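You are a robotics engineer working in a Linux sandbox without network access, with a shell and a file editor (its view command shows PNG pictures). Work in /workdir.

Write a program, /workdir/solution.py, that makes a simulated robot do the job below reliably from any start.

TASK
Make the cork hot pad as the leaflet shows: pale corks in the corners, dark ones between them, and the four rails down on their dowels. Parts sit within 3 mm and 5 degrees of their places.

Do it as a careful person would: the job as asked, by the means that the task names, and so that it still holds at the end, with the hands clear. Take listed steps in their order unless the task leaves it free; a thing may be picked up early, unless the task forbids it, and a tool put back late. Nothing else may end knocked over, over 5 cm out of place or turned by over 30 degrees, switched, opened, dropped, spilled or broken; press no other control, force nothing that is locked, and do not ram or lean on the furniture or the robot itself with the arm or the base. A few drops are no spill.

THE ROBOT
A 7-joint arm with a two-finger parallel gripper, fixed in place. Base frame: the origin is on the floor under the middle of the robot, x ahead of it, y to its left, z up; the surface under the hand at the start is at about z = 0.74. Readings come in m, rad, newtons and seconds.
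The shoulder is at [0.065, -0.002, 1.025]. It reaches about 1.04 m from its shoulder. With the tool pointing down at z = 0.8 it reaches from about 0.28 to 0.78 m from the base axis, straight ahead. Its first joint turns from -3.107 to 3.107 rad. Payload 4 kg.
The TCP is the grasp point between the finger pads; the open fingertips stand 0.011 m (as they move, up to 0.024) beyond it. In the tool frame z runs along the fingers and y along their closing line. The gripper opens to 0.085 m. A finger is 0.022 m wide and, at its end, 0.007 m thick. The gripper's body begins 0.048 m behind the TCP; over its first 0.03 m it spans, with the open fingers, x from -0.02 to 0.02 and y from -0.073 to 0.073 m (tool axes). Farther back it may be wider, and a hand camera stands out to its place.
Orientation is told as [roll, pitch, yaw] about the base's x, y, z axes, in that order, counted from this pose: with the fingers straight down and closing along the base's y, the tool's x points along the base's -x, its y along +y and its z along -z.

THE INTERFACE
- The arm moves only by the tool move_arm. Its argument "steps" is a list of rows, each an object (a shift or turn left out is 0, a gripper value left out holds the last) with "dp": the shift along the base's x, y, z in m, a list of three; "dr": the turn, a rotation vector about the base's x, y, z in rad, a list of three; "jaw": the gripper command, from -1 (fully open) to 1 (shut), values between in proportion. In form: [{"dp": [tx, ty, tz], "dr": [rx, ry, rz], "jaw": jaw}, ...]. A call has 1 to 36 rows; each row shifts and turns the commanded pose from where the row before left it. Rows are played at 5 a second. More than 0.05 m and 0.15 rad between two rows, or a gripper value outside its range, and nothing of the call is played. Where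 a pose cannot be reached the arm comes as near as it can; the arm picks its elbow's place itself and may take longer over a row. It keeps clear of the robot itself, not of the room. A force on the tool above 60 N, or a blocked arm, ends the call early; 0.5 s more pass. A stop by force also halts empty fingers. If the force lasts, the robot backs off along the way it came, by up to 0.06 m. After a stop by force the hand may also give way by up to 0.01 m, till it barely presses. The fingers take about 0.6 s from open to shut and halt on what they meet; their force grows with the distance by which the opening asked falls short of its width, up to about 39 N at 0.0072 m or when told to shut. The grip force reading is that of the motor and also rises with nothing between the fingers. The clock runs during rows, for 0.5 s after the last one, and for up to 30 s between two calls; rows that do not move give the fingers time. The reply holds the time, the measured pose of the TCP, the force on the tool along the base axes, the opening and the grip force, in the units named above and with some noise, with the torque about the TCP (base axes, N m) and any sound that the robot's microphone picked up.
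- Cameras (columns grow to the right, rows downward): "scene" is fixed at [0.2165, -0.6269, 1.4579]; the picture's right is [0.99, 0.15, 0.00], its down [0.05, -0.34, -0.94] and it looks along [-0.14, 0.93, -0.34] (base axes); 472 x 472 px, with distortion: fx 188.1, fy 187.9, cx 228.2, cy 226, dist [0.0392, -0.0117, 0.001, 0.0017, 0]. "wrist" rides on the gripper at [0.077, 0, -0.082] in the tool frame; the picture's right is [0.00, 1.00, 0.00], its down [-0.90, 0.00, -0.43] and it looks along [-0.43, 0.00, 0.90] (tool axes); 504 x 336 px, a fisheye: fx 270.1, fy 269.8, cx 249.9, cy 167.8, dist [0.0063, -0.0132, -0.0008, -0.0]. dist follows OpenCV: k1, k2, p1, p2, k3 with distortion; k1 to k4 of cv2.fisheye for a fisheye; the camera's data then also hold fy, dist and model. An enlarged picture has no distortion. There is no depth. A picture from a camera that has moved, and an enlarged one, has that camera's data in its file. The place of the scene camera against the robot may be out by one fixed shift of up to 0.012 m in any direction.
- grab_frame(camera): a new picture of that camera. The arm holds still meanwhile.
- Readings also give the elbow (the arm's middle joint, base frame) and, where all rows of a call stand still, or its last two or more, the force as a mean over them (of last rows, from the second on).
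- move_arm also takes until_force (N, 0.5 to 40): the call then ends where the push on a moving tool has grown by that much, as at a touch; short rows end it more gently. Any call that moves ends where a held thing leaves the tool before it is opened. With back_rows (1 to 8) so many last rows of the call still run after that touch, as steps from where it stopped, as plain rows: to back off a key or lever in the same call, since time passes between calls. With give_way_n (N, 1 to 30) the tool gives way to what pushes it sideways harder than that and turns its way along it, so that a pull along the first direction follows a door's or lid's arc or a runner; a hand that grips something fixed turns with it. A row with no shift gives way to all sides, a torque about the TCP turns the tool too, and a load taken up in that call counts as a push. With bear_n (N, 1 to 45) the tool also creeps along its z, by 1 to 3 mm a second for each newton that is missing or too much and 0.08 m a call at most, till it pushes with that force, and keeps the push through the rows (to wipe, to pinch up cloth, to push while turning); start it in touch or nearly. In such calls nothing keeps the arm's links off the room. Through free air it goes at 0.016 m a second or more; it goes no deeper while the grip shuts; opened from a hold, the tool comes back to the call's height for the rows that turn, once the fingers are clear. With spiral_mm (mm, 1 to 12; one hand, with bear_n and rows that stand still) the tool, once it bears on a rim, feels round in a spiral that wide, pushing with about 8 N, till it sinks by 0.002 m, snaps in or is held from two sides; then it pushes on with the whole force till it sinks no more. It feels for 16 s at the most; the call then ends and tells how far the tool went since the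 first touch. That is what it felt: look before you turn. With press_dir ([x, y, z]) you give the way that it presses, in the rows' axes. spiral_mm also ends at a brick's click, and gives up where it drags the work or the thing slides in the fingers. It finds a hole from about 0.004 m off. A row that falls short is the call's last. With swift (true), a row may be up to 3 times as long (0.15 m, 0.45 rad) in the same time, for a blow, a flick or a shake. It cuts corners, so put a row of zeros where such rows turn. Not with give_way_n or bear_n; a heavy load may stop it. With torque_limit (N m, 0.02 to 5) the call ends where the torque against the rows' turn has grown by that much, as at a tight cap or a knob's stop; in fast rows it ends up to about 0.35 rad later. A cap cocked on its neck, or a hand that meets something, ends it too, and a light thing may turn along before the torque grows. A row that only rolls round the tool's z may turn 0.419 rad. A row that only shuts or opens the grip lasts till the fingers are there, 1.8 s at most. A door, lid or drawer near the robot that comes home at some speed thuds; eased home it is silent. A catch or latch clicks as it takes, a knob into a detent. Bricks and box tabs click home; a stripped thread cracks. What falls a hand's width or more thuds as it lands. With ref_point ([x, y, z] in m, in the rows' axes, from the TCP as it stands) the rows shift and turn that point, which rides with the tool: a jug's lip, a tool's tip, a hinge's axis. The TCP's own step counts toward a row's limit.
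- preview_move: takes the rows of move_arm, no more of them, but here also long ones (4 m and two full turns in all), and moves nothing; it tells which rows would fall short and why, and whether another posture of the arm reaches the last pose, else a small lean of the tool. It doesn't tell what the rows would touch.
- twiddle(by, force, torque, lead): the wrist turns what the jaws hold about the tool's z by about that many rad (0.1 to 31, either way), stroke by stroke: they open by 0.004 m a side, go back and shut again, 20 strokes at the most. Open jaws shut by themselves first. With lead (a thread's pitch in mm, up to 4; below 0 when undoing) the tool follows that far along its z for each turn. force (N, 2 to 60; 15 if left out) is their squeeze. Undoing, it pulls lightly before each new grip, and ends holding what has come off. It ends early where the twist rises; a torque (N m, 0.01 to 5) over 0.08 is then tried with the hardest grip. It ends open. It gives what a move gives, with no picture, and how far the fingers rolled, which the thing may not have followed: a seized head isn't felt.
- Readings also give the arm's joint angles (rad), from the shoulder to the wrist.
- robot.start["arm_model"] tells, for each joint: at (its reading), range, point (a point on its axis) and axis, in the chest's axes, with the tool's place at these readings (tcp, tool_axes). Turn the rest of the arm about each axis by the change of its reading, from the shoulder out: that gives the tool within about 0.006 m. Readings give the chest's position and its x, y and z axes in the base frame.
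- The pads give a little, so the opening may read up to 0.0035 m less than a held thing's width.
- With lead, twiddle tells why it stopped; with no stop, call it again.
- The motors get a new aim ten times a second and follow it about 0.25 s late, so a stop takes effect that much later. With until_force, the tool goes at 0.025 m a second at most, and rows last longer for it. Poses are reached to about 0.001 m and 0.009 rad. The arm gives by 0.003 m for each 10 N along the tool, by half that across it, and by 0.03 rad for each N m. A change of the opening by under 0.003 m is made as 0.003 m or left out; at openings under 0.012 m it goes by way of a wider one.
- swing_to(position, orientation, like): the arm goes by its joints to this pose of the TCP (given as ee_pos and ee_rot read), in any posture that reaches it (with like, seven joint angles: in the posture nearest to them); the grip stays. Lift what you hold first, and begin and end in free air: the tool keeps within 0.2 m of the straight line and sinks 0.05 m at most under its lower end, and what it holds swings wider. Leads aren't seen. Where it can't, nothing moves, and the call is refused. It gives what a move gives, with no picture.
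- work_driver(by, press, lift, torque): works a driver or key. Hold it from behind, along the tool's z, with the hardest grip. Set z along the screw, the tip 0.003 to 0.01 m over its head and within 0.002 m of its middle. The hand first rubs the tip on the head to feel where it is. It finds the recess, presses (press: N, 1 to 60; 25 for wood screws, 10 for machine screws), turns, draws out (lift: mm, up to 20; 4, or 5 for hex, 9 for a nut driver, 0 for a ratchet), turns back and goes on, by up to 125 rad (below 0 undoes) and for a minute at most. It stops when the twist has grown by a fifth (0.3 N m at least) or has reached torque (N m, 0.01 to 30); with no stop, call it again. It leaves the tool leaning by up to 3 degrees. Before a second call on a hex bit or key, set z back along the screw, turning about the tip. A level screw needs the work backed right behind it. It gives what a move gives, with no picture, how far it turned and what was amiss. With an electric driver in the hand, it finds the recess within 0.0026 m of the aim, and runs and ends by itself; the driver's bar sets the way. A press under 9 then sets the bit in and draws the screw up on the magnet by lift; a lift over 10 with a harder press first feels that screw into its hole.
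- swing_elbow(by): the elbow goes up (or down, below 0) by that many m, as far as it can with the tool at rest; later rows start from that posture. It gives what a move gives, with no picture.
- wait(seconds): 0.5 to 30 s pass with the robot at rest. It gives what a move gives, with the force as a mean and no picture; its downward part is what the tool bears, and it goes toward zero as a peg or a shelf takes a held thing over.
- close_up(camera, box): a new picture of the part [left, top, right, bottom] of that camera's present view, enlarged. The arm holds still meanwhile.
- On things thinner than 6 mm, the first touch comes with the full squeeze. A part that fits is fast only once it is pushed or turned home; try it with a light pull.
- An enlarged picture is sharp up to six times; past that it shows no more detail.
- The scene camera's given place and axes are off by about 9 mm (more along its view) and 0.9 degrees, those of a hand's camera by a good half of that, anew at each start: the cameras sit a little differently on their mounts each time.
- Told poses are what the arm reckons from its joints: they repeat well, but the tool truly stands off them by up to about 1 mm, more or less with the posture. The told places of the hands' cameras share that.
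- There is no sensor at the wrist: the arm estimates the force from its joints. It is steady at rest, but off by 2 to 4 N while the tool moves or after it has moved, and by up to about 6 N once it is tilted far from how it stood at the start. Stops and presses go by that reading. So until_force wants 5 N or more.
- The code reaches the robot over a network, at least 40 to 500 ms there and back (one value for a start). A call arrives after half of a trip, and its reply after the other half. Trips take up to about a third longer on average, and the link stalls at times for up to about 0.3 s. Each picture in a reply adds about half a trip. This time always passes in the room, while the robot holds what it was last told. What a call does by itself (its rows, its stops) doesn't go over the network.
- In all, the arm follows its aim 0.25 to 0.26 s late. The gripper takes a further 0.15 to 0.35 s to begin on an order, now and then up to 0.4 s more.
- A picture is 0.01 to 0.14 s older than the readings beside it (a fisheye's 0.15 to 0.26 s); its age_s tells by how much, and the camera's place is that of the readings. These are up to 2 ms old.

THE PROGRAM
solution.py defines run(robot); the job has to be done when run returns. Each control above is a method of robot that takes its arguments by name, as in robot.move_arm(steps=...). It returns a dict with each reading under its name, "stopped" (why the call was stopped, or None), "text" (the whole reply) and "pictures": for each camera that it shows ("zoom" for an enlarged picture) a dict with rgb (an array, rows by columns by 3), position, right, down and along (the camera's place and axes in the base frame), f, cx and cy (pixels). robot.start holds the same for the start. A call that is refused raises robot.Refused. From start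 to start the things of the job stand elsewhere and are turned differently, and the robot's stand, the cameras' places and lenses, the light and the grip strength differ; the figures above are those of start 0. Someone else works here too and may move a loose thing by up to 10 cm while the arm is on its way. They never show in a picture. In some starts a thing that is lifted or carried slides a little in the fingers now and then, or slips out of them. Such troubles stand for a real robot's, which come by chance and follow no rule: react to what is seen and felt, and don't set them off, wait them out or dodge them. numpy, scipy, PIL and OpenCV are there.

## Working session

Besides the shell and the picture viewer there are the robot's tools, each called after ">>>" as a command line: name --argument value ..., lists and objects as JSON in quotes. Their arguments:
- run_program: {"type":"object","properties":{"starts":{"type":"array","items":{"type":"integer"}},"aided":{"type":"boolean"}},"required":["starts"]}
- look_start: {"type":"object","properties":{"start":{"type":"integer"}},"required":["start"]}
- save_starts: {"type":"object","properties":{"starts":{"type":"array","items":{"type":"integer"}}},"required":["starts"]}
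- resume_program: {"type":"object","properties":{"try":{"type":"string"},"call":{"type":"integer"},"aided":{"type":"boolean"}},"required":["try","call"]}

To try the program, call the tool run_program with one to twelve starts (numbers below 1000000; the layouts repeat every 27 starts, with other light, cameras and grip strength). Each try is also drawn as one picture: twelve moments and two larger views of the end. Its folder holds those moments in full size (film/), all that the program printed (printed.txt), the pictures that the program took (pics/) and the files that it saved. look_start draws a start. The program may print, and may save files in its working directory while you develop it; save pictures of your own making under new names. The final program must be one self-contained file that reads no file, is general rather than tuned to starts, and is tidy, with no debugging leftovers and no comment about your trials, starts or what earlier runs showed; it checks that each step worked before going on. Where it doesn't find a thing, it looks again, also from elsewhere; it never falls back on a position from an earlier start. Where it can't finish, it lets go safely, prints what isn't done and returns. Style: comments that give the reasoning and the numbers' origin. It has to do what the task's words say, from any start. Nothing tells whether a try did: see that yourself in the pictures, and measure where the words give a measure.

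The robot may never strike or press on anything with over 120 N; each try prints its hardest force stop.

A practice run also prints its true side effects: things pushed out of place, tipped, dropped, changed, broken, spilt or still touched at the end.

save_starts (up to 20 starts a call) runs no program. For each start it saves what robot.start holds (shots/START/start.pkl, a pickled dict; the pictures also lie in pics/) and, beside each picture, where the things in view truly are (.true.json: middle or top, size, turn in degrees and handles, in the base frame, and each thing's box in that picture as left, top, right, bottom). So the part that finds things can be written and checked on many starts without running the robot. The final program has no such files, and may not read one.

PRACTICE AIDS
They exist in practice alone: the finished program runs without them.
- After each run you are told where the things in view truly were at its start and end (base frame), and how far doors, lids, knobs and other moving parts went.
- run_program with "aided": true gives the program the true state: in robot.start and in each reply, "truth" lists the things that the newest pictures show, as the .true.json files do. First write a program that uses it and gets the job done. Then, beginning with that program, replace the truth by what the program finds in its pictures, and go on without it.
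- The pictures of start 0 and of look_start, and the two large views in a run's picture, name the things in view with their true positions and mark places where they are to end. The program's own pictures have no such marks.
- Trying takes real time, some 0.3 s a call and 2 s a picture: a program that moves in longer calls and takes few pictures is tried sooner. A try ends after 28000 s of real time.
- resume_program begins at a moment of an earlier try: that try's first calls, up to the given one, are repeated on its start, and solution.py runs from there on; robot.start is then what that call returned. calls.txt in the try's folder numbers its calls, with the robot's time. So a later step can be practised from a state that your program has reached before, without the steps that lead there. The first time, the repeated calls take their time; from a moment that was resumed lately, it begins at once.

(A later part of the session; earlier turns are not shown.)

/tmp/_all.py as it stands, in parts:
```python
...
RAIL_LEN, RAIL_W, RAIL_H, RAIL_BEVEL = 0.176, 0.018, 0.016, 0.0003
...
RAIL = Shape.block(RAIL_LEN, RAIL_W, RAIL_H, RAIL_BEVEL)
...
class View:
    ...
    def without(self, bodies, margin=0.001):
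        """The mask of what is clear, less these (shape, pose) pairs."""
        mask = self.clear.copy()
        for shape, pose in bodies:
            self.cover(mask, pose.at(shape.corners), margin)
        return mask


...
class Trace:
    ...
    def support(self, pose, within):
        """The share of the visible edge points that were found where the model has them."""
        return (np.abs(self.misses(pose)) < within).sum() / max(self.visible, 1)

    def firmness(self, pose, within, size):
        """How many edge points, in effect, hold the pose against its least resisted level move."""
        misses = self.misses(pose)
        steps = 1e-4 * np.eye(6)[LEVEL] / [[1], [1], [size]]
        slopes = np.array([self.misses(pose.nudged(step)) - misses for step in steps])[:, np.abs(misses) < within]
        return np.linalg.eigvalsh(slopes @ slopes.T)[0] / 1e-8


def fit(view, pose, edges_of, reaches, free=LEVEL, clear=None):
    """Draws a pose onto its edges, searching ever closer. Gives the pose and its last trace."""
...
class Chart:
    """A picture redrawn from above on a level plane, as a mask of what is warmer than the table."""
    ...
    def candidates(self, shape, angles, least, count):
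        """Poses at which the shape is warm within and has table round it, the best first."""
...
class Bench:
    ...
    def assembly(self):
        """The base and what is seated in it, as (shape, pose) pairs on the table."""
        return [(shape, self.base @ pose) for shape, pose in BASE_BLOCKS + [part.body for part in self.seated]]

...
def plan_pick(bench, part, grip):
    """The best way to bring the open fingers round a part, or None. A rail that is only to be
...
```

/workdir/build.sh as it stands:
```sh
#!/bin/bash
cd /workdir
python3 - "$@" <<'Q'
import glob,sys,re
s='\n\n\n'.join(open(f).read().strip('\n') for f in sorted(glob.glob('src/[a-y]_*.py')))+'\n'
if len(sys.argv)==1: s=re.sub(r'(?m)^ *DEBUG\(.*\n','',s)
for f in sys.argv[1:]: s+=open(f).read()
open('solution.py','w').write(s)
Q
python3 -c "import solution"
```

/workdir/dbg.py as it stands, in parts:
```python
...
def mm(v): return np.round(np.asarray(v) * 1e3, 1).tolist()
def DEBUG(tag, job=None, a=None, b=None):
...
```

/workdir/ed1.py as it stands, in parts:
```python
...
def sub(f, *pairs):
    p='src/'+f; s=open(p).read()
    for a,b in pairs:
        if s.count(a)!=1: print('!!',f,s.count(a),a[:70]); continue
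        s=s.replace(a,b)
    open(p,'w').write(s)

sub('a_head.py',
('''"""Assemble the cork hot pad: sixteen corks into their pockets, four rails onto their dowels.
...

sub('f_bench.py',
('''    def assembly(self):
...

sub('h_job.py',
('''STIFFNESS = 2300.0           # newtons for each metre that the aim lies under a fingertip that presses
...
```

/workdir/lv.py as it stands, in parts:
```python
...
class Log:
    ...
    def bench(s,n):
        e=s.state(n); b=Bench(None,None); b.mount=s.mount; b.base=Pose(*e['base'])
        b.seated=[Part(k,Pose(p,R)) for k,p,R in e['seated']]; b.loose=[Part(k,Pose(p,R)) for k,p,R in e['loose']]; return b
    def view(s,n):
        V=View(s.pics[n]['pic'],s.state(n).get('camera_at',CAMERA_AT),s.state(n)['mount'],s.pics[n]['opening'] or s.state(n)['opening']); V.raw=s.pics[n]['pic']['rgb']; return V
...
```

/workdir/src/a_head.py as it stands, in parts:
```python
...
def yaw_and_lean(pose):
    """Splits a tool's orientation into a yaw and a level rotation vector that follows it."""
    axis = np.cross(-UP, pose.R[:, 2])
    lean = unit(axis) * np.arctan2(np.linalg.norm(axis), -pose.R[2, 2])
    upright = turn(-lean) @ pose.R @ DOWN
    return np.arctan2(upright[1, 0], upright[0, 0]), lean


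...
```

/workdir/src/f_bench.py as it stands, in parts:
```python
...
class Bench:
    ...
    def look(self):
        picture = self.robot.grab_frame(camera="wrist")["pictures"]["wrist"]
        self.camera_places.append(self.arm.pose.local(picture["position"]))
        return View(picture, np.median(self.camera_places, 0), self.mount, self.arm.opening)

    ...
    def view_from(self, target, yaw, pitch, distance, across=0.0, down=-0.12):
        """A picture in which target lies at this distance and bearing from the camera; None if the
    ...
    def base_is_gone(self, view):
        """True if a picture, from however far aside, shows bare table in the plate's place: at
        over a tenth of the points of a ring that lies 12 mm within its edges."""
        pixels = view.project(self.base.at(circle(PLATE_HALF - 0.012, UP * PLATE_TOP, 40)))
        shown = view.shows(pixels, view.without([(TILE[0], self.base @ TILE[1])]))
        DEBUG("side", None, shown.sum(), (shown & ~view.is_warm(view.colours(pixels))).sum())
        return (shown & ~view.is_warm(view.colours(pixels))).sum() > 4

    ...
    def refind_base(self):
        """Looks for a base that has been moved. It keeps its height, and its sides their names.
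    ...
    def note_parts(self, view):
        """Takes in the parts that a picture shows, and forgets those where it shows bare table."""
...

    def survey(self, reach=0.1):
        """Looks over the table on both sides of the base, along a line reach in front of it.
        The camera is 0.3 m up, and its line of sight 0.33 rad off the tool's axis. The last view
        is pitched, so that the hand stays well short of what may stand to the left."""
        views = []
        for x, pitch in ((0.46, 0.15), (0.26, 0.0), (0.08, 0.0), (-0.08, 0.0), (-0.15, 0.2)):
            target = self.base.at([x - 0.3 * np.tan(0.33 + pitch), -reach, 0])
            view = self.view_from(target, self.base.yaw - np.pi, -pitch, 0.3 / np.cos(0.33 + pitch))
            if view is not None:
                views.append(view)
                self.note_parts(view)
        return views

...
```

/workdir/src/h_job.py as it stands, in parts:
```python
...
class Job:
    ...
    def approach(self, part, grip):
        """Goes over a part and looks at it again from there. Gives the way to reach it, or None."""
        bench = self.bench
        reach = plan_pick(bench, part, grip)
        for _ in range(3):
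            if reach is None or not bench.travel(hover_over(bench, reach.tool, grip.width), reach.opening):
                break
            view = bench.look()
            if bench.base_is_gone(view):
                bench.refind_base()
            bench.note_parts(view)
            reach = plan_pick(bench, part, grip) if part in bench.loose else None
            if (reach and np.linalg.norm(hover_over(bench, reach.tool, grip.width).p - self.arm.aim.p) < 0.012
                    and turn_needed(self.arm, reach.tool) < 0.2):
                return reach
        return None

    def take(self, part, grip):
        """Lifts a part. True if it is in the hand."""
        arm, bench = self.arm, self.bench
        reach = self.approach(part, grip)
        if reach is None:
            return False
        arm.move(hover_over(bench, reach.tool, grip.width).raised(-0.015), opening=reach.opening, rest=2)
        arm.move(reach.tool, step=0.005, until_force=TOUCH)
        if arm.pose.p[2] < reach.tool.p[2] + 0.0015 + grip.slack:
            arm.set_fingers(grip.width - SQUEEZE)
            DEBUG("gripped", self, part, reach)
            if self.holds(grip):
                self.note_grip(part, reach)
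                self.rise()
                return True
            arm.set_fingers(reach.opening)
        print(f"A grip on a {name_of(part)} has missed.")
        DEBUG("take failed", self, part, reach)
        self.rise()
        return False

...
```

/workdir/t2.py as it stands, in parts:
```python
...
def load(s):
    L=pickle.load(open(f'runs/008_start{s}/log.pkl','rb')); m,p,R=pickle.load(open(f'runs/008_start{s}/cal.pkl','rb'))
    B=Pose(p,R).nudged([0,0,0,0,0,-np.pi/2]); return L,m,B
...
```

```bash
cd /workdir && cat src/e_parts.py; cat lv.py | head -40; cat t24.py
```

```text
# ------------------------------------------------------------------------------ finding the parts

def facing_colour(view, pose):
    """Median colour along the side of a cork that faces the camera."""
    middle = unit(pose.local(view.camera.p) * [0, 1, 1]) * CORK_R
    points = np.linspace(-0.012, 0.012, 9)[:, None] * [1, 0, 0] + middle
    return np.median(view.colours(view.project(pose.at(points))), 0)


def shade_of(view, pose):
    """Green over red is about 0.6 on a dark cork and 0.8 on a pale one, once the colour cast is
    taken out (the table's red over blue is 0.9 in neutral light). Greyer things are no corks."""
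    red, green, _ = facing_colour(view, pose)
    ratio = green / (red + 1e-6) * np.sqrt(-view.warm[2] / 0.9)
    return "dark" if ratio < 0.68 else "pale" if ratio < 0.9 else None


def far_hole(view, pose):
    """How far along a held rail its far hole seems to lie from where it belongs. The camera sees
    only that hole's unlit wall, so it is a black spot in any light."""
    end = -np.sign(pose.local(view.camera.p)[0]) * HOLE_OFFSET
    shifts = np.arange(-0.02, 0.02, 0.0002)
    light = view.colours(view.project(pose.at(shifts[:, None] * [1, 0, 0] + [end, 0, RAIL_H / 2]))) @ LIGHT
    weights = np.maximum((light.min() + np.median(light)) / 2 - light, 0) + 1e-9
    return np.average(shifts, weights=weights)


def fit_part(view, guess, edges_of, clear, within=0.0013):
    """The pose near a guess, with its trace; the trace is None unless most edges are there."""
    pose, trace = fit(view, guess, edges_of, (0.006, 0.004, 0.0025), clear=clear)
    return pose, trace if trace.support(pose, within) > 0.7 and trace.visible > 0.75 * trace.total else None


def confirm_cork(view, guess, clear):
    """The cork near a guess, or None."""
    pose, trace = fit_part(view, guess, cork_edges, clear)
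    shade = trace and shade_of(view, pose)
    return shade and Part(shade, pose)


def confirm_rail(view, guess, clear):
    """A rail's long sides fit anywhere along it, so a hole has to be there too, or both ends,
    which have six edge points each."""
    pose, trace = fit_part(view, guess, rail_edges, clear)
    if trace and Trace(view, pose, HOLE_EDGES, 0.002, clear).support(pose, 0.001) > 0.4:
        return Part("rail", pose)
    pose, trace = fit_part(view, guess, toppled_rail_edges, clear, 0.002)
    return Part("rail", pose) if trace and trace.firmness(pose, 0.0013, RAIL_LEN / 2) > 8 else None


def spot_parts(view, table, hidden):
    """The corks and rails that lie on the table in this picture, outside the hidden bodies."""
    parts = []
    for shape, confirm, step, least in ((RAIL, confirm_rail, 4, 0.5), (CORK, confirm_cork, 12, 0.4)):
        clear = view.without(hidden + [part.body for part in parts], 0.002)
        chart = Chart(view, table + shape.half[2], 0.002, clear, slant=1.1)
        for guess in chart.candidates(shape, np.radians(np.arange(0, 180, step)), least, 24):
            part = confirm(view, guess, clear)
            if part and not any(other.overlaps(part) for other in parts):
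                parts.append(part)
    return parts


# ---------------------------------------------------------------------------- finding the room

def bare_table(views, frame, xs, ys):
    """On a grid in a frame, with a row for each y: what any view shows, and shows as bare table.
    Dark things and specks of under five cells are not table."""
    grid = frame.at(level_grid(xs, ys))
    known = bare = np.zeros(grid.shape[:2], bool)
    for view in views:
        pixels = view.project(grid)
        colours, shown = view.colours(pixels), view.shows(pixels)
        known, bare = known | shown, bare | (shown & ~view.is_warm(colours) & (colours[..., 2] > 50))
    return known, cv2.morphologyEx(bare.astype(np.uint8), cv2.MORPH_OPEN, np.ones((5, 5))) > 0


def table_border(views, frame, across):
    """Where the table is seen to end along a frame's x axis, as a pose whose x axis points back
    onto it; None if that is out of sight, that is, unless 0.1 m (35 cells) beyond it are seen."""
    out = np.arange(0.1, 0.75, 0.003)
    known, bare = bare_table(views, frame, out, across)
    last = out[len(out) - 1 - bare[:, ::-1].argmax(1)]
    ends = bare.any(1) & ((known & (out > last[:, None])).sum(1) > 35)
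    if ends.mean() < 0.5:
        return None
    slope, offset = siegelslopes(last[ends], across[ends])
    return frame @ Pose.flat([offset, 0, 0], np.pi - np.arctan(slope))


def find_leaflet(views, base):
    """The leaflet behind the base, as a block that leans back from its lower edge; or None. That
    edge is where the table begins to be covered for 66 mm (22 cells), longer than by a cork."""
    frame, out, across = base @ quarter_turn(1), np.arange(0.1, 0.4, 0.003), np.arange(-0.12, 0.12, 0.003)
    covered = ~bare_table(views, frame, out, across)[1]
    begins = np.lib.stride_tricks.sliding_window_view(covered, 22, axis=1).all(2)
    if begins.any(1).mean() < 0.5:
        return None
    slope, offset = siegelslopes(out[begins.argmax(1)][begins.any(1)], across[begins.any(1)])
    edge = frame @ Pose.flat([offset, 0, 0], -np.arctan(slope))
    across = np.arange(-0.5, 0.5, 0.003)
    beside = across[bare_table(views, edge, np.arange(0.009, 0.027, 0.003), across)[1].all(1)]
    right, left = beside[beside < 0].max(initial=-0.5), beside[beside > 0].min(initial=0.5)
    leaning = edge.nudged([0, (left + right) / 2, 0, 0, LEAFLET_SLOPE, 0])
    return Shape.block(0.3, left - right + 0.01, 0.5), leaning.nudged([0.15, 0, 0.15, 0, 0, 0])


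# -------------------------------------------------------------------- finding what has changed

PLAN_HALF, PLAN_STEP = 0.24, 0.001
PLAN = level_grid(*[np.arange(-PLAN_HALF, PLAN_HALF, PLAN_STEP)] * 2) + UP * WALL_TOP     # in the base's frame


def read_plan(layer, points):
    """A layer over the plan, sampled under these points."""
    spots = (points[..., :2] + PLAN_HALF) / PLAN_STEP
    return cv2.remap(layer, spots.astype(np.float32), None, cv2.INTER_LINEAR)


def relief(seated):
    """The height of what a fallen part can come to rest on, all over the plan."""
    floors = [(Shape.block(CELL - WALL, CELL / 2 - WALL, 0.0), seat.pose.raised(-CORK_R)) for seat in POCKETS]
    heights = np.zeros(PLAN.shape[:2], np.float32)
    for shape, pose in BASE_BLOCKS + floors + [part.body for part in seated]:
        local = pose.local(PLAN)
        inside = box_distance(local[..., :2], shape.half[:2]) < 0
        heights[inside] = pose.p[2] + shape.half_height(local[inside][:, 1])
    return heights


class Change:
    """What is new on and round the base between two pictures from the same place, each given with
    the base's pose. The map is 1 where something new is, somewhat below 0 where nothing is, and
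    0 where the pictures cannot tell. Grain changes a colour by 2 %, and a shadow darkens all
    three channels alike, by up to half."""

    def __init__(self, before, after, known):
        (old_view, old_base), (view, base) = before, after
        old_pixels, pixels = old_view.project(old_base.at(PLAN)), view.project(base.at(PLAN))
        shown = old_view.shows(old_pixels) & view.shows(pixels, view.without(known, 0.002))
        colours = view.colours(pixels)
        old, new = np.log(old_view.colours(old_pixels) + 15), np.log(colours + 15)
        new -= np.median((new - old)[shown], 0)
        # The two pictures may be a millimetre apart, so any old colour that near excuses a new one.
        window = np.ones((3, 3), np.uint8)
        step = new - np.clip(new, cv2.erode(old, window), cv2.dilate(old, window))
        shadow = np.clip(-step.mean(2), 0, 0.6)
        evidence = np.abs(step + shadow[..., None]).max(2) / 0.07 + np.minimum(shadow / 0.2, 0.35)
        share = np.minimum(evidence, 1) * view.is_warm(colours)
        self.map = cv2.GaussianBlur((shown * (1.4 * share - 0.4)).astype(np.float32), (0, 0), 1.5)
        self.eye = base.local(view.camera.p)

    def at(self, points):
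        """The map's value along the line of sight through each point."""
        return read_plan(self.map, self.eye + (points - self.eye) * (WALL_TOP - self.eye[2])
                         / (points[..., 2:] - self.eye[2]))


def explain_change(changes, shape, heights):
    """The pose, in the base's frame, at which a part at rest on the relief covers most of what is
    new in all views, and how well it does. The search starts from many poses over the new spots
    and breeds the best of them, with ever smaller changes."""
    spots = PLAN[changes[0].map > 0.6]
    if len(spots) < 100:     # square millimetres: a tenth of a cork
        return None, 0.0
    length, width = shape.half[:2]
    along, across = np.arange(0.001 - length, length, 0.002), np.linspace(-0.9, 0.9, 7) * width
    underside = level_grid(along, across).reshape(-1, 3)
    body = np.vstack([circle(radius * width, UP * x, 8)[:, ::-1] for radius in (0.4, 0.9)
                      for x in np.linspace(-0.95, 0.95, 12) * length])
    # Steps in the relief of up to 21 mm slope a cork by half a radian, and a rail by less.
    slopes = np.tan(np.linspace(-1, 1, 41) * (0.55 if shape.is_round else 0.25))

    def placed(points, middles, axes):
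        side = unit(np.cross(UP, axes))
        return middles[:, None] + points @ np.stack([axes, side, np.cross(axes, side)], 1)

    def rested(guesses):
        """Each x, y and yaw with the slope that lets its middle sink lowest."""
        middles, yaws = guesses * [1, 1, 0], guesses[:, 2]
        axes = np.stack([np.cos(yaws), np.sin(yaws), np.zeros_like(yaws)], 1)
        ground = read_plan(heights, placed(underside, middles, axes)).reshape(len(guesses), len(across), -1)
        needed = (ground + shape.half_height(across)[:, None]).max(1)
        levels = (needed[:, None] - slopes[:, None] * along).max(2) + 0.001 * np.abs(slopes)
        middles[:, 2], axes[:, 2] = levels.min(1), slopes[levels.argmin(1)]
        return middles, unit(axes)

    random = np.random.default_rng(0)
    guesses = random.choice(spots, 1500) * [1, 1, 0] + random.uniform(0, np.pi, (1500, 1)) * UP
    for spread in np.geomspace(0.006, 0.0005, 10):
        middles, axes = rested(guesses)
        scores = np.mean([change.at(placed(body, middles, axes)).mean(1) for change in changes], 0)
        best = np.argsort(-scores)[:40]
        guesses = guesses[best.repeat(20)] + random.normal(size=(800, 3)) * spread / [1, 1, length]
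    x, y, z = axes[best[0]]
    return Pose(middles[best[0]], about_z(np.arctan2(y, x)) @ turn([0, -np.arcsin(z), 0])), scores[best[0]]

import builtins
builtins.DEBUG=lambda *a: None
builtins.mm=lambda v: np.round(np.asarray(v)*1e3,1).tolist()
from core import *
import pickle,time
np.set_printoptions(precision=2,suppress=True,linewidth=200)
class Log:
    def __init__(s,run):
        s.L=pickle.load(open(glob.glob(f'runs/{run}*')[0]+'/log.pkl','rb'))
        s.first=[e for e in s.L if 'mount' in e][0]; s.mount=s.first['mount']; s.base=Pose(*s.first['base'])
        s.pics={e['n']:e for e in s.L if e['tag']=='pic'}
    def state(s,n):
        es=[e for e in s.L if 'mount' in e and e['n']<=n]; return es[-1] if es else s.first
    def bench(s,n):
        e=s.state(n); b=Bench(None,None); b.mount=s.mount; b.base=Pose(*e['base'])
        b.seated=[Part(k,Pose(p,R)) for k,p,R in e['seated']]; b.loose=[Part(k,Pose(p,R)) for k,p,R in e['loose']]; return b
    def view(s,n):
        V=View(s.pics[n]['pic'],s.state(n).get('camera_at',CAMERA_AT),s.state(n)['mount'],s.pics[n]['opening'] or s.state(n)['opening']); V.raw=s.pics[n]['pic']['rgb']; return V
def draw(V,sc,items,clear=None,gamma=.75):
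    im=cv2.resize((255*(V.raw[...,::-1]/255.)**gamma).astype(np.uint8),None,fx=sc,fy=sc,interpolation=cv2.INTER_CUBIC)
    if clear is not None: m=cv2.resize(clear,None,fx=sc,fy=sc,interpolation=0)==0; im[m]=im[m]*.75+[40,0,0]
    for U,c in items:
        for u in (U.reshape(-1,2)+.5)*sc-.5:
            if abs(u).max()<3000: cv2.circle(im,(int(u[0]*16),int(u[1]*16)),16,c,-1,cv2.LINE_AA,4)
    return im
def tile(ims,cols,name='v/m.png'):
    while len(ims)%cols: ims.append(ims[0]*0)
    cv2.imwrite(name,np.vstack([np.hstack(ims[i:i+cols]) for i in range(0,len(ims),cols)]))
def full_bench(L,n,start):
    b=L.bench(n); e=L.state(n)
    class R: pass
    R.start=pickle.load(open(f'shots/{start%27}/start.pkl','rb')); b.arm=Arm(R)
    b.obstacles=[(Shape.block(*2*h),Pose(p,R)) for h,p,R in e.get('obstacles',[])]; b.borders=[Pose(*x) for x in e['borders']]; b.camera_places=[e['camera_at']]
    b.seated=[s for s in SEATS if any(np.allclose(s.pose.p,p) for k,p,R_ in e['seated'])]
    return b
from lv import *
import sys
ims=[]
for a in sys.argv[3:]:
    run,n=a.split(':'); L=Log(run); n=min(k for k in L.pics if k>=int(n)); V=L.view(n)
    ims.append(cv2.putText(draw(V,float(sys.argv[2]),[]),f'{run} {n}',(3,14),0,.5,(0,255,255)))
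tile(ims,int(sys.argv[1]))
```

```bash
cd /workdir && python3 - <<'E'
import pickle, cv2, numpy as np
L=pickle.load(open('runs/035_start133/log.pkl','rb'))
P={e['n']:e['pic'] for e in L if e['tag']=='pic'}
print(sorted(P)[-16:])
ims=[P[n]['rgb'][:,:,::-1] for n in (226,239,244,274)]
cv2.imwrite('v/m.png',np.vstack([np.hstack(ims[:2]),np.hstack(ims[2:])]))
E
```

```text
[274, 279, 281, 283, 285, 287, 289, 291, 293, 295, 297, 299, 301, 303, 305, 307]
```

View /workdir/v/m.png

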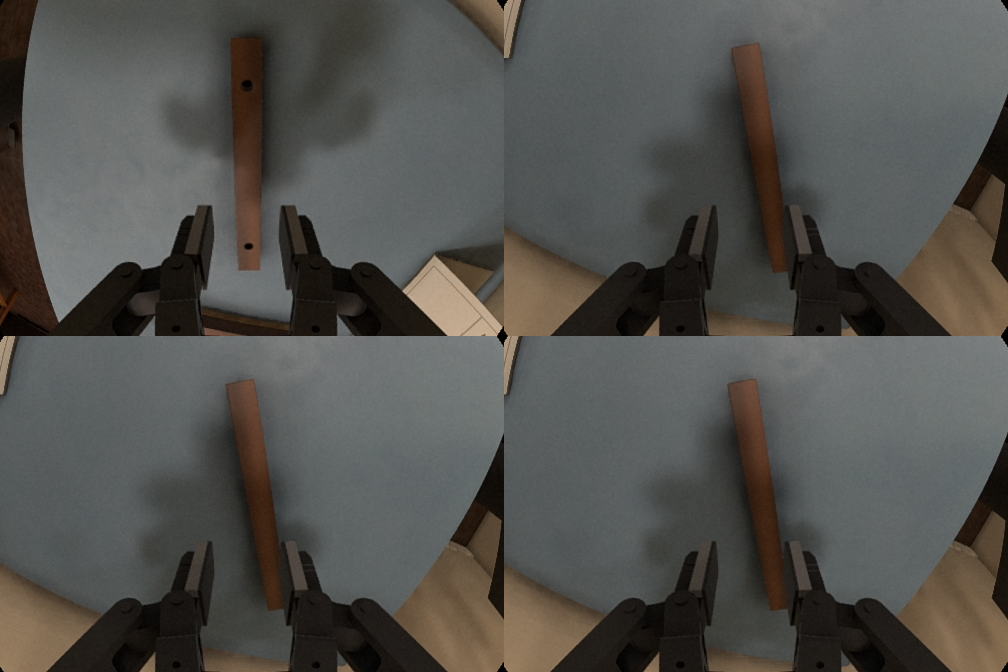

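```bash
cd /workdir && cat core.py | head -20; python3 - <<'E'
import glob,re,numpy as np
for kind in ('rail','pale|dark'):
    Z=[];
    for f in sorted(glob.glob('runs/02[4-9]*/log.txt')+glob.glob('runs/030*/log.txt')):
        for l in open(f):
            m=re.search(r'(gripped|take failed) (%s) .* err \[(.*)\]'%kind,l)
            if m: Z.append([float(x) for x in m.group(3).split(',')]+[m.group(1)=='gripped'])
    Z=np.array(Z); print(kind,len(Z),int((Z[:,3]==0).sum()),'z pct',np.percentile(Z[:,2],[0,5,25,50,75,95,99,100]).round(1),'xy',Z[:,:2].std(0).round(2))
E
grep -h "take failed" runs/02[4-9]*/log.txt runs/030*/log.txt | cut -c1-150; grep -c missed runs/029*/printed.txt
cat > t40.py <<'E'
from lv import *
L=Log('035_start133')
for n in (239,244,274):
    V=L.view(n); b=L.bench(n); clear=V.without(b.assembly(),0.002)
    ch=Chart(V,b.table+.008,0.002,clear,slant=1.1)
    for g in ch.candidates(RAIL,np.radians(np.arange(0,180,4)),.5,24):
        pose,tr=fit(V,g,toppled_rail_edges,(0.006,0.004,0.0025),clear=clear)
        print(n,mm(g.p),mm(pose.p),round(np.degrees(pose.yaw),1),tr.support(pose,.002),tr.visible,tr.total,tr.firmness(pose,.0013,RAIL_LEN/2), 'known',mm(b.loose[0].pose.p) if b.loose else None)
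E
python3 t40.py
```

```text
import glob
_src=''.join(open(f).read()+'\n\n' for f in sorted(glob.glob('/workdir/src/[a-y]_*.py')))
open('/tmp/_all.py','w').write(_src)
exec(compile(_src,'/tmp/_all.py','exec'))
rail 122 0 z pct [-1.2 -0.5 -0.1  0.2  0.5  0.8  1.3  1.7] xy [0.37 0.42]
pale|dark 435 6 z pct [-1.1 -0.5 -0.2  0.   0.3  0.7  1.2  4.8] xy [0.35 0.36]
392 t655.3 take failed dark [9.1, 67.2, 27.5] w 45.0 lean 0.0 play 16.0 open 61.2 F [1.2  0.62 0.53] err [0.7, -0.1, 4.8]
86 t149.2 take failed pale [-35.7, -91.0, 26.7] w 45.0 lean 0.0 play 16.0 open 61.1 F [ 1.42 -0.41  1.12] err [0.1, 0.0, 0.4]
97 t170.8 take failed pale [-35.3, -98.4, 22.6] w 45.0 lean 0.0 play 16.0 open 61.6 F [ 0.15 -0.19  1.33] err [0.1, -0.2, 1.3]
108 t192.8 take failed pale [-35.7, -98.1, 23.5] w 45.0 lean 0.0 play 16.0 open 61.6 F [-0.23 -0.49  1.38] err [-0.2, 0.2, -0.1]
92 t145.3 take failed pale [-152.1, -229.2, 10.5] w 45.0 lean 0.0 play 16.0 open 61.1 F [-1.35 -1.02  0.05] err [0.1, 0.2, 0.1]
89 t138.7 take failed pale [-142.9, -181.1, 10.5] w 45.0 lean 0.0 play 16.0 open 61.2 F [-0.28 -0.14  0.3 ] err [0.3, 0.3, -0.6]
runs/029_start127/printed.txt:0
runs/029_start128/printed.txt:0
runs/029_start129/printed.txt:0
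runs/029_start130/printed.txt:0
runs/029_start131/printed.txt:0
runs/029_start132/printed.txt:0
runs/029_start133/printed.txt:1
runs/029_start134/printed.txt:0
runs/029_start135/printed.txt:0
runs/029_start136/printed.txt:0
runs/029_start137/printed.txt:0
runs/029_start138/printed.txt:0
239 [301.1, 524.1, 747.2] [305.8, 521.9, 747.2] 164.2 0.9901960784313726 102 128 7.152843411329049 known [314.3, 531.0, 747.2]
239 [363.1, 506.1, 747.2] [362.4, 505.9, 747.2] 164.2 0.7894736842105263 95 128 0.3690536615891373 known [314.3, 531.0, 747.2]
239 [349.1, 510.1, 747.2] [348.5, 509.9, 747.2] 164.2 0.8 100 128 0.34930500699595163 known [314.3, 531.0, 747.2]
244 [304.9, 523.7, 747.2] [306.0, 522.3, 747.2] 164.2 1.0 102 128 7.576169732652797 known [312.3, 529.6, 747.2]
244 [280.9, 533.7, 747.2] [285.9, 528.0, 747.2] 164.2 0.8476190476190476 105 139 1.8543568235026984 known [312.3, 529.6, 747.2]
244 [366.9, 505.7, 747.2] [366.1, 505.3, 747.2] 164.2 0.776595744680851 94 128 0.37171504322959137 known [312.3, 529.6, 747.2]
274 [305.0, 525.5, 747.2] [306.1, 522.5, 747.2] 164.2 1.0 105 128 7.567185331756738 known [312.3, 529.6, 747.2]
274 [281.0, 533.5, 747.2] [286.2, 528.2, 747.2] 164.2 0.8532110091743119 109 139 1.5302920795394663 known [312.3, 529.6, 747.2]
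274 [265.0, 539.5, 747.2] [274.4, 531.5, 747.2] 164.2 0.7980769230769231 104 139 0.6895474963813825 known [312.3, 529.6, 747.2]
274 [361.0, 507.5, 747.2] [361.1, 506.9, 747.2] 164.2 0.7959183673469388 98 128 0.36245023930045994 known [312.3, 529.6, 747.2]
274 [347.0, 511.5, 747.2] [348.4, 510.5, 747.2] 164.1 0.7961165048543689 103 128 0.34566425662241107 known [312.3, 529.6, 747.2]
```

```bash
cd /workdir && python3 - <<'E'
exec(open('ed1.py').read().split("sub('a_head.py'")[0])
sub('h_job.py',
('''        """Goes over a part and looks at it again from there. Gives the way to reach it, or None."""
        bench = self.bench
        reach = plan_pick(bench, part, grip)
        for _ in range(3):
''','''        """Goes over a part and looks at it again from there; if that does not show it well enough,
        once from higher up too. Gives the way to reach it, or None."""
        bench, may_step_back = self.bench, not part.astray
        reach = plan_pick(bench, part, grip)
        for _ in range(4):
'''),
('''            view = bench.look()
            if bench.base_is_gone(view):
                bench.refind_base()
            bench.note_parts(view)
''','''            view, known = bench.look(), part.pose
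            if bench.base_is_gone(view):
                bench.refind_base()
            bench.note_parts(view)
            if part.pose is known and may_step_back:
                may_step_back = False
                bench.look_round(known.p)
                DEBUG("stepped back", None, part.kind, (part in bench.loose, mm(part.pose.p - known.p)))
'''),
('''        if arm.pose.p[2] < reach.tool.p[2] + 0.0015 + grip.slack:
''','''        # The arm may end 2 mm high in free air; a finger that stands on the part, over 3 mm.
        if arm.pose.p[2] - reach.tool.p[2] < max(grip.slack + 0.0015, 0.0025):
'''))
sub('f_bench.py',
('''    def survey(self, reach=0.1):
''','''    def look_round(self, point):
        """Looks at the table round a point from 0.25 m, past the wide open fingers."""
        view = self.view_from(point, yaw_and_lean(self.arm.aim)[0], 0.0, 0.25)
        if view is not None:
            self.note_parts(view)

    def survey(self, reach=0.1):
'''))
E
./build.sh dbg.py x11.py; sed -n 1,12p runs/035_start133/calls.txt; grep -n "class Part" -A28 src/d_fit.py
```

```text
1 0.2 s grab_frame
2 5.0 s swing_to
3 6.5 s move_arm
4 6.9 s grab_frame
5 11.3 s move_arm
6 11.7 s grab_frame
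7 13.8 s move_arm
8 14.2 s grab_frame
9 18.5 s move_arm
10 18.9 s grab_frame
11 21.2 s move_arm
12 21.6 s grab_frame
```

>>> resume_program --try "029_start133" --call 573

```text
start 133: the program ran to its end; ended at 1982 s after 387 calls; force stops 0; side effects: pressed on wallx+ with the arm or base; picture: runs/036_start133/film.png
truly, at the start (base frame, m): hot pad base middle [0.561, 0.392, 0.754], turned -46.0 degrees; frame rail middle [0.448, 0.285, 0.748], turned -46.0 degrees; frame rail middle [0.317, 0.335, 0.748], turned -45.0 degrees; frame rail middle [0.322, 0.69, 0.748], turned 51.0 degrees; frame rail middle [0.788, 0.144, 0.748], turned 48.0 degrees; pale wine cork middle [0.736, 0.204, 0.751], turned -77.0 degrees; pale wine cork middle [0.381, 0.485, 0.751], turned -70.0 degrees; pale wine cork middle [0.387, 0.629, 0.751], turned -37.0 degrees; pale wine cork middle [0.518, 0.141, 0.751], turned -27.0 degrees; pale wine cork middle [0.326, 0.532, 0.751], turned -37.0 degrees; pale wine cork middle [0.335, 0.439, 0.751], turned -7.0 degrees; pale wine cork middle [0.522, 0.551, 0.751], turned -55.0 degrees; pale wine cork middle [0.619, 0.224, 0.751], turned -40.0 degrees; dark wine cork middle [0.782, 0.26, 0.751], turned -71.0 degrees; dark wine cork middle [0.478, 0.511, 0.751], turned -33.0 degrees; dark wine cork middle [0.219, 0.455, 0.751], turned 56.0 degrees
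truly, at the end (base frame, m): hot pad base middle [0.553, 0.386, 0.754], turned -46.0 degrees; frame rail middle [0.611, 0.454, 0.758], turned -46.0 degrees; frame rail middle [0.497, 0.318, 0.758], turned -46.0 degrees; frame rail middle [0.326, 0.57, 0.749], turned -39.0 degrees; frame rail middle [0.485, 0.443, 0.758], turned 44.0 degrees; pale wine cork middle [0.618, 0.376, 0.761], turned -46.0 degrees; pale wine cork middle [0.564, 0.469, 0.761], turned -46.0 degrees; pale wine cork middle [0.543, 0.304, 0.761], turned -45.0 degrees; pale wine cork middle [0.562, 0.322, 0.761], turned -45.0 degrees; pale wine cork middle [0.47, 0.379, 0.761], turned -46.0 degrees; pale wine cork middle [0.489, 0.396, 0.761], turned -46.0 degrees; pale wine cork middle [0.545, 0.45, 0.761], turned -46.0 degrees; pale wine cork middle [0.636, 0.394, 0.761], turned -46.0 degrees; dark wine cork middle [0.6, 0.34, 0.761], turned -136.0 degrees; dark wine cork middle [0.527, 0.413, 0.761], turned 44.0 degrees; dark wine cork middle [0.581, 0.359, 0.761], turned 44.0 degrees
16.1 17.8 17.8 17.8 17.8 16.1 17.8 17.8 14.7 A rail has slipped out of the fingers.
17.8 17.8 17.8 17.8 16.1 17.8 A rail has slipped out of the fingers.
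17.8 17.8 16.1 17.8 16.1 17.8 16.1 17.8 16.1 17.8 17.8
```

```bash
cd /workdir && cut -c1-150 runs/036_start133/log.txt | grep -vE "side|mark" | tail -75; ls runs/036_start133 runs/036_start133/film
```

```text
5 t1116.3 track (167, 0.98, 9.5) ([-0.3, -0.2, 0.0], -0.2)
5 t1116.3 track (170, 0.99, 16.3) ([-0.2, 0.2, 0.0], 0.02)
8 t1124.6 stop move_arm stopped in row 9: the force on the tool changed by as much as was asked; the commanded pose now lies on the row's line, as far
8 t1124.6 touched -0.7 8.0 F [-1.  -2.7  1.5]
24 t1165.9 gripped rail [-408.5, 42.6, 8.0] w 18.0 lean 0.28 play 4.5 open 16.1 F [-0.01  0.89  3.03] err [0.9, 0.4, 2.1]
27 t1173.1 laid [1.0, 0.4, 2.2] (False, array([-1.5, -2.4,  4.9]))
29 t1177.3 shifted rail [-408.5, 42.6, 8.0] w 18.0 lean 0.28 play 4.5 open 22.7 F [-2.7 -1.3 -0.5] err [-5.6, -88.9, 53.4]
34 t1186.6 gripped rail [-357.0, -23.1, 8.0] w 18.0 lean 0.0 play 16.0 open 16.1 F [-2.   -1.77  0.45] err [0.8, 0.5, 0.5]
38 t1197.0 laid [0.5, 1.6, -1.0] (True, array([-1.5, -0.1,  3. ]))
40 t1201.0 shifted rail [-357.0, -23.1, 8.0] w 18.0 lean 0.0 play 16.0 open 19.9 F [-3.   0.8  1.1] err [6.6, -60.0, 40.0]
45 t1211.9 gripped rail [-323.0, -32.4, 8.0] w 18.0 lean 0.0 play 16.0 open 17.8 F [-3.07 -1.98  1.83] err [0.6, 0.3, 0.7]
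57 t1242.3 gripped rail [-269.3, -76.2, 8.0] w 18.0 lean 0.0 play 16.0 open 17.8 F [-1.9  -1.18  0.88] err [-0.0, 0.5, 1.2]
70 t1273.7 gripped rail [-275.4, -77.8, 8.0] w 18.0 lean 0.0 play 16.0 open 17.8 F [-1.27 -1.69  1.1 ] err [-0.5, 1.0, 1.9]
82 t1304.6 gripped rail [-266.5, -77.1, 8.0] w 18.0 lean 0.0 play 16.0 open 17.8 F [-3.44 -0.49  0.77] err [-0.1, -0.1, 2.2]
92 t1324.4 stepped back rail (True, [-4.2, -1.5, 0.0])
97 t1336.1 gripped rail [-271.7, -76.9, 8.0] w 18.0 lean 0.0 play 16.0 open 16.1 F [-1.53 -0.16  1.83] err [-0.5, -0.8, 1.4]
101 t1344.8 laid [0.1, -0.2, -1.0] (True, array([-1.4,  1.9,  3. ]))
103 t1348.8 shifted rail [-271.7, -76.9, 8.0] w 18.0 lean 0.0 play 16.0 open 19.9 F [-2.1 -0.5  0.7] err [-12.3, -30.6, 40.3]
108 t1359.6 gripped rail [-270.0, -76.0, 8.0] w 18.0 lean 0.0 play 16.0 open 17.8 F [-1.4  -2.01  1.03] err [-0.5, -0.0, 0.7]
119 t1382.8 gripped rail [-272.3, -72.9, 8.0] w 18.0 lean 0.0 play 16.0 open 17.8 F [-2.7 -1.6  1.8] err [-0.3, -0.4, 1.0]
132 t1415.1 gripped rail [-276.2, -64.8, 8.0] w 18.0 lean 0.0 play 16.0 open 17.8 F [-3.55 -0.19  0.31] err [-0.2, -0.0, 1.6]
135 t1418.3 stop move_arm stopped in row 1: the held thing left the tool; the commanded pose is now the measured one
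136 t1418.3 lost None [-277.5, -65.3, 86.1] 8.0
152 t1451.4 gripped rail [-278.3, -57.3, 8.0] w 18.0 lean 0.0 play 16.0 open 17.8 F [-1.72 -1.58  0.7 ] err [0.1, -0.0, 0.2]
164 t1482.2 gripped rail [-269.6, -77.6, 8.0] w 18.0 lean 0.0 play 16.0 open 17.8 F [-1.71 -1.41  1.84] err [-0.3, -0.8, 0.3]
176 t1512.6 gripped rail [-273.8, -66.3, 8.0] w 18.0 lean 0.0 play 16.0 open 17.8 F [-1.68 -1.21  1.52] err [0.5, -1.4, 1.1]
189 t1544.2 gripped rail [-266.6, -72.3, 8.0] w 18.0 lean 0.0 play 16.0 open 17.8 F [-4.77 -0.87  3.59] err [0.2, 0.6, 1.5]
200 t1568.0 gripped rail [-268.7, -78.4, 8.0] w 18.0 lean 0.0 play 16.0 open 16.1 F [-2.2  -0.97  0.74] err [-0.1, 0.1, 0.7]
204 t1576.7 laid [-0.2, 0.7, -0.6] (True, array([-0.3, -0.4,  2.9]))
206 t1580.9 shifted rail [-268.7, -78.4, 8.0] w 18.0 lean 0.0 play 16.0 open 19.9 F [-2.3 -0.2  1.1] err [-12.4, -28.7, 41.2]
211 t1591.8 gripped rail [-268.0, -75.8, 8.0] w 18.0 lean 0.0 play 16.0 open 17.8 F [-0.45 -0.22  2.86] err [-0.1, 0.5, 1.3]
215 t1600.0 stop move_arm stopped in row 5: the held thing left the tool; the commanded pose is now the measured one
216 t1600.0 lost None [-261.6, -97.3, 40.9] 8.0
233 t1639.1 gripped rail [-292.3, -17.3, 8.0] w 18.0 lean 0.0 play 16.0 open 17.8 F [-0.72 -0.77  2.48] err [-0.1, 0.4, 0.5]
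244 t1663.1 gripped rail [-273.5, -67.8, 8.0] w 18.0 lean 0.0 play 16.0 open 17.8 F [-3.98 -1.74  1.64] err [-0.3, -0.5, 1.3]
255 t1690.1 stepped back rail (False, [0.0, 0.0, 0.0])
259 t1696.6 stepped back rail (True, [-0.2, -0.1, 0.0])
264 t1707.4 gripped rail [-275.4, -85.4, 8.0] w 18.0 lean 0.0 play 16.0 open 16.1 F [-1.67 -1.04  1.6 ] err [0.1, -0.6, 0.1]
268 t1716.4 laid [-0.2, -0.0, -0.7] (True, array([-1.2,  2. ,  4.3]))
270 t1720.4 shifted rail [-275.4, -85.4, 8.0] w 18.0 lean 0.0 play 16.0 open 19.9 F [-2.1  1.3  1.1] err [-11.0, -29.8, 40.3]
276 t1733.7 gripped rail [-273.3, -84.8, 8.0] w 18.0 lean 0.0 play 16.0 open 17.8 F [-0.37 -0.34  0.11] err [0.0, 0.0, 0.6]
290 t1763.9 stepped back rail (False, [0.0, 0.0, 0.0])
295 t1775.0 gripped rail [-277.4, -57.3, 8.0] w 18.0 lean 0.0 play 16.0 open 16.1 F [-0.94  0.43  3.24] err [-0.1, 0.4, 0.6]
299 t1783.7 laid [0.3, 0.7, -1.1] (True, array([-1.8, -0.8,  3.2]))
301 t1787.9 shifted rail [-277.4, -57.3, 8.0] w 18.0 lean 0.0 play 16.0 open 19.9 F [-2.  -0.4  2.6] err [-11.3, -29.0, 40.3]
306 t1798.7 gripped rail [-275.5, -57.4, 8.0] w 18.0 lean 0.0 play 16.0 open 17.8 F [-1.37 -1.37  2.11] err [0.4, -0.2, 1.0]
317 t1826.5 stepped back rail (False, [0.0, 0.0, 0.0])
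321 t1833.0 stepped back rail (True, [-0.0, -0.2, 0.0])
326 t1843.9 gripped rail [-272.8, -45.4, 8.0] w 18.0 lean 0.0 play 16.0 open 16.1 F [ 0.52 -2.24 -0.16] err [-0.1, -0.5, 0.5]
331 t1855.0 laid [-0.5, -0.0, -0.4] (True, array([-1.9,  0.6,  4.4]))
333 t1859.0 shifted rail [-272.8, -45.4, 8.0] w 18.0 lean 0.0 play 16.0 open 19.9 F [0.  1.  2.1] err [-12.2, -29.7, 40.7]
338 t1870.0 gripped rail [-270.9, -46.0, 8.0] w 18.0 lean 0.0 play 16.0 open 17.8 F [-0.36 -2.63  0.11] err [0.4, -0.4, 1.3]
350 t1893.1 stepped back rail (True, [-3.7, -6.6, 0.0])
355 t1904.3 gripped rail [-267.8, -80.1, 8.0] w 18.0 lean 0.0 play 16.0 open 16.1 F [-0.64 -1.29  2.43] err [-0.2, -0.0, 0.3]
359 t1913.0 laid [-0.2, -0.3, -0.6] (True, array([-1. ,  0. ,  5.3]))
361 t1917.2 shifted rail [-267.8, -80.1, 8.0] w 18.0 lean 0.0 play 16.0 open 19.9 F [-0.3  1.9  2.3] err [-11.6, -29.5, 40.5]
366 t1928.0 gripped rail [-266.4, -79.0, 8.0] w 18.0 lean 0.0 play 16.0 open 17.8 F [-2.05  0.03  1.31] err [-0.4, 0.0, 1.2]
379 t1959.8 gripped rail [-277.7, -71.4, 8.0] w 18.0 lean 0.0 play 16.0 open 17.8 F [-0.81 -1.32  0.96] err [-1.0, -0.7, 2.0]
runs/036_start133:
calls.txt
film
film.png
log.pkl
log.txt
pics
printed.txt
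solution.py

runs/036_start133/film:
00_1105s.png
01_1164s.png
02_1227s.png
03_1291s.png
04_1360s.png
05_1433s.png
06_1592s.png
07_1677s.png
08_1767s.png
09_1862s.png
10_1962s.png
11_1982s.png
```

View /workdir/runs/036_start133/film.png

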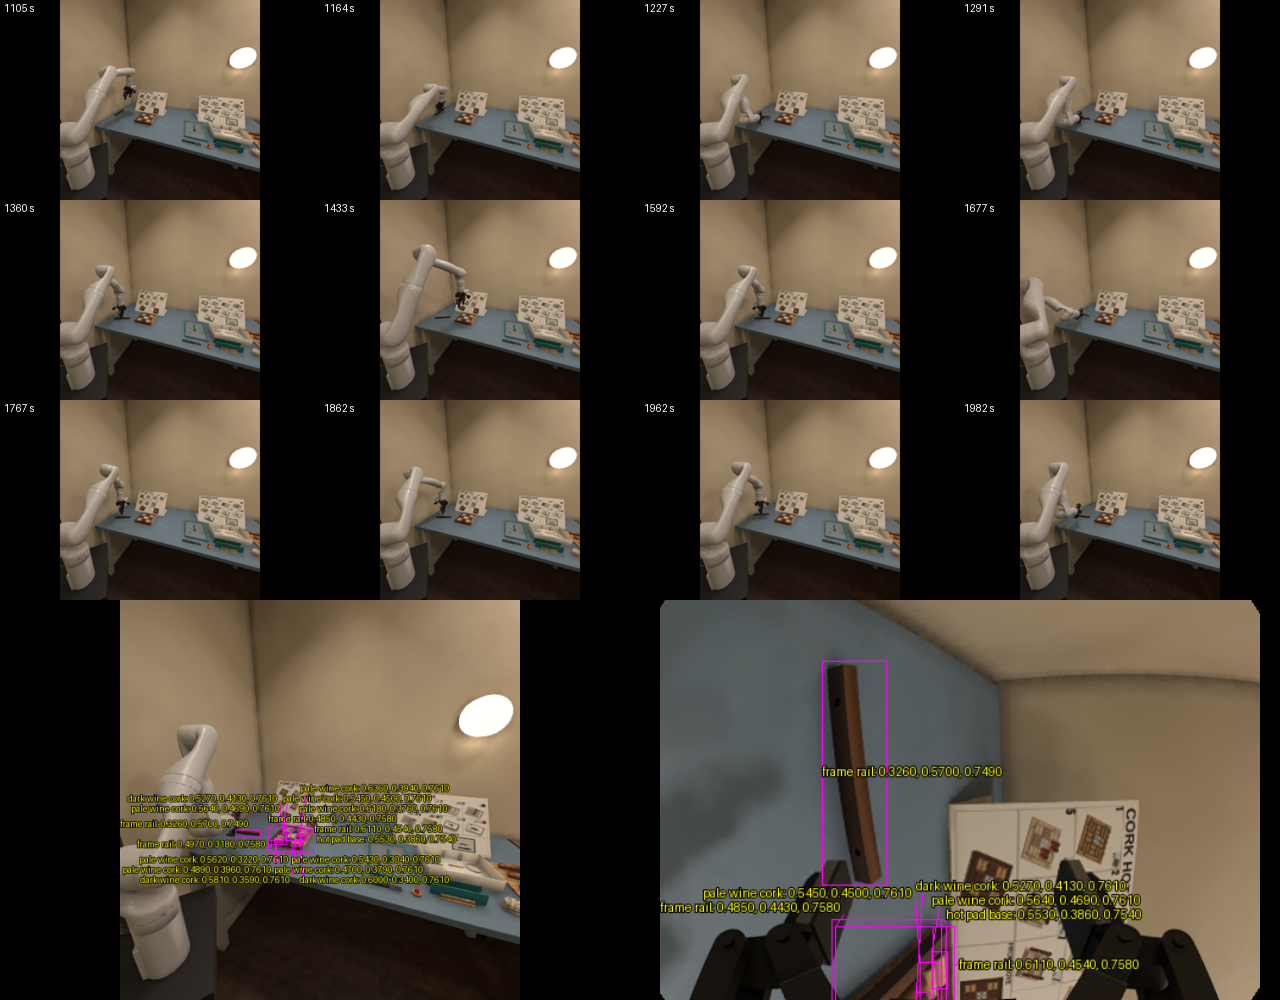

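```bash
cd /workdir && python3 - <<'E'
import cv2,numpy as np
ims=[cv2.imread(f'runs/036_start133/film/{n}.png') for n in ('02_1227s','07_1677s','11_1982s')]
print(ims[0].shape)
cv2.imwrite('v/m.png',np.hstack([cv2.resize(i[100:400,0:260],None,fx=1.6,fy=1.6) for i in ims]))
E
sed -n 244,258p runs/036_start133/calls.txt; grep -l "elbow" *.py | head; grep -c swing_elbow runs/029*/calls.txt runs/036*/calls.txt
```

```text
(400, 640, 3)
244 485.1 s move_arm
245 486.2 s move_arm
246 489.0 s move_arm
247 490.3 s move_arm
248 492.2 s move_arm
249 492.6 s grab_frame
250 495.1 s move_arm
251 495.5 s grab_frame
252 498.0 s move_arm
253 498.4 s grab_frame
254 500.6 s move_arm
255 503.1 s move_arm
256 505.4 s move_arm
257 507.1 s move_arm
258 510.8 s move_arm
ed1.py
final_a.py
solution.py
x4.py
runs/029_start127/calls.txt:2
runs/029_start128/calls.txt:6
runs/029_start129/calls.txt:5
runs/029_start130/calls.txt:2
runs/029_start131/calls.txt:1
runs/029_start132/calls.txt:2
runs/029_start133/calls.txt:4
runs/029_start134/calls.txt:2
runs/029_start135/calls.txt:2
runs/029_start136/calls.txt:0
runs/029_start137/calls.txt:3
runs/029_start138/calls.txt:1
runs/036_start133/calls.txt:22
```

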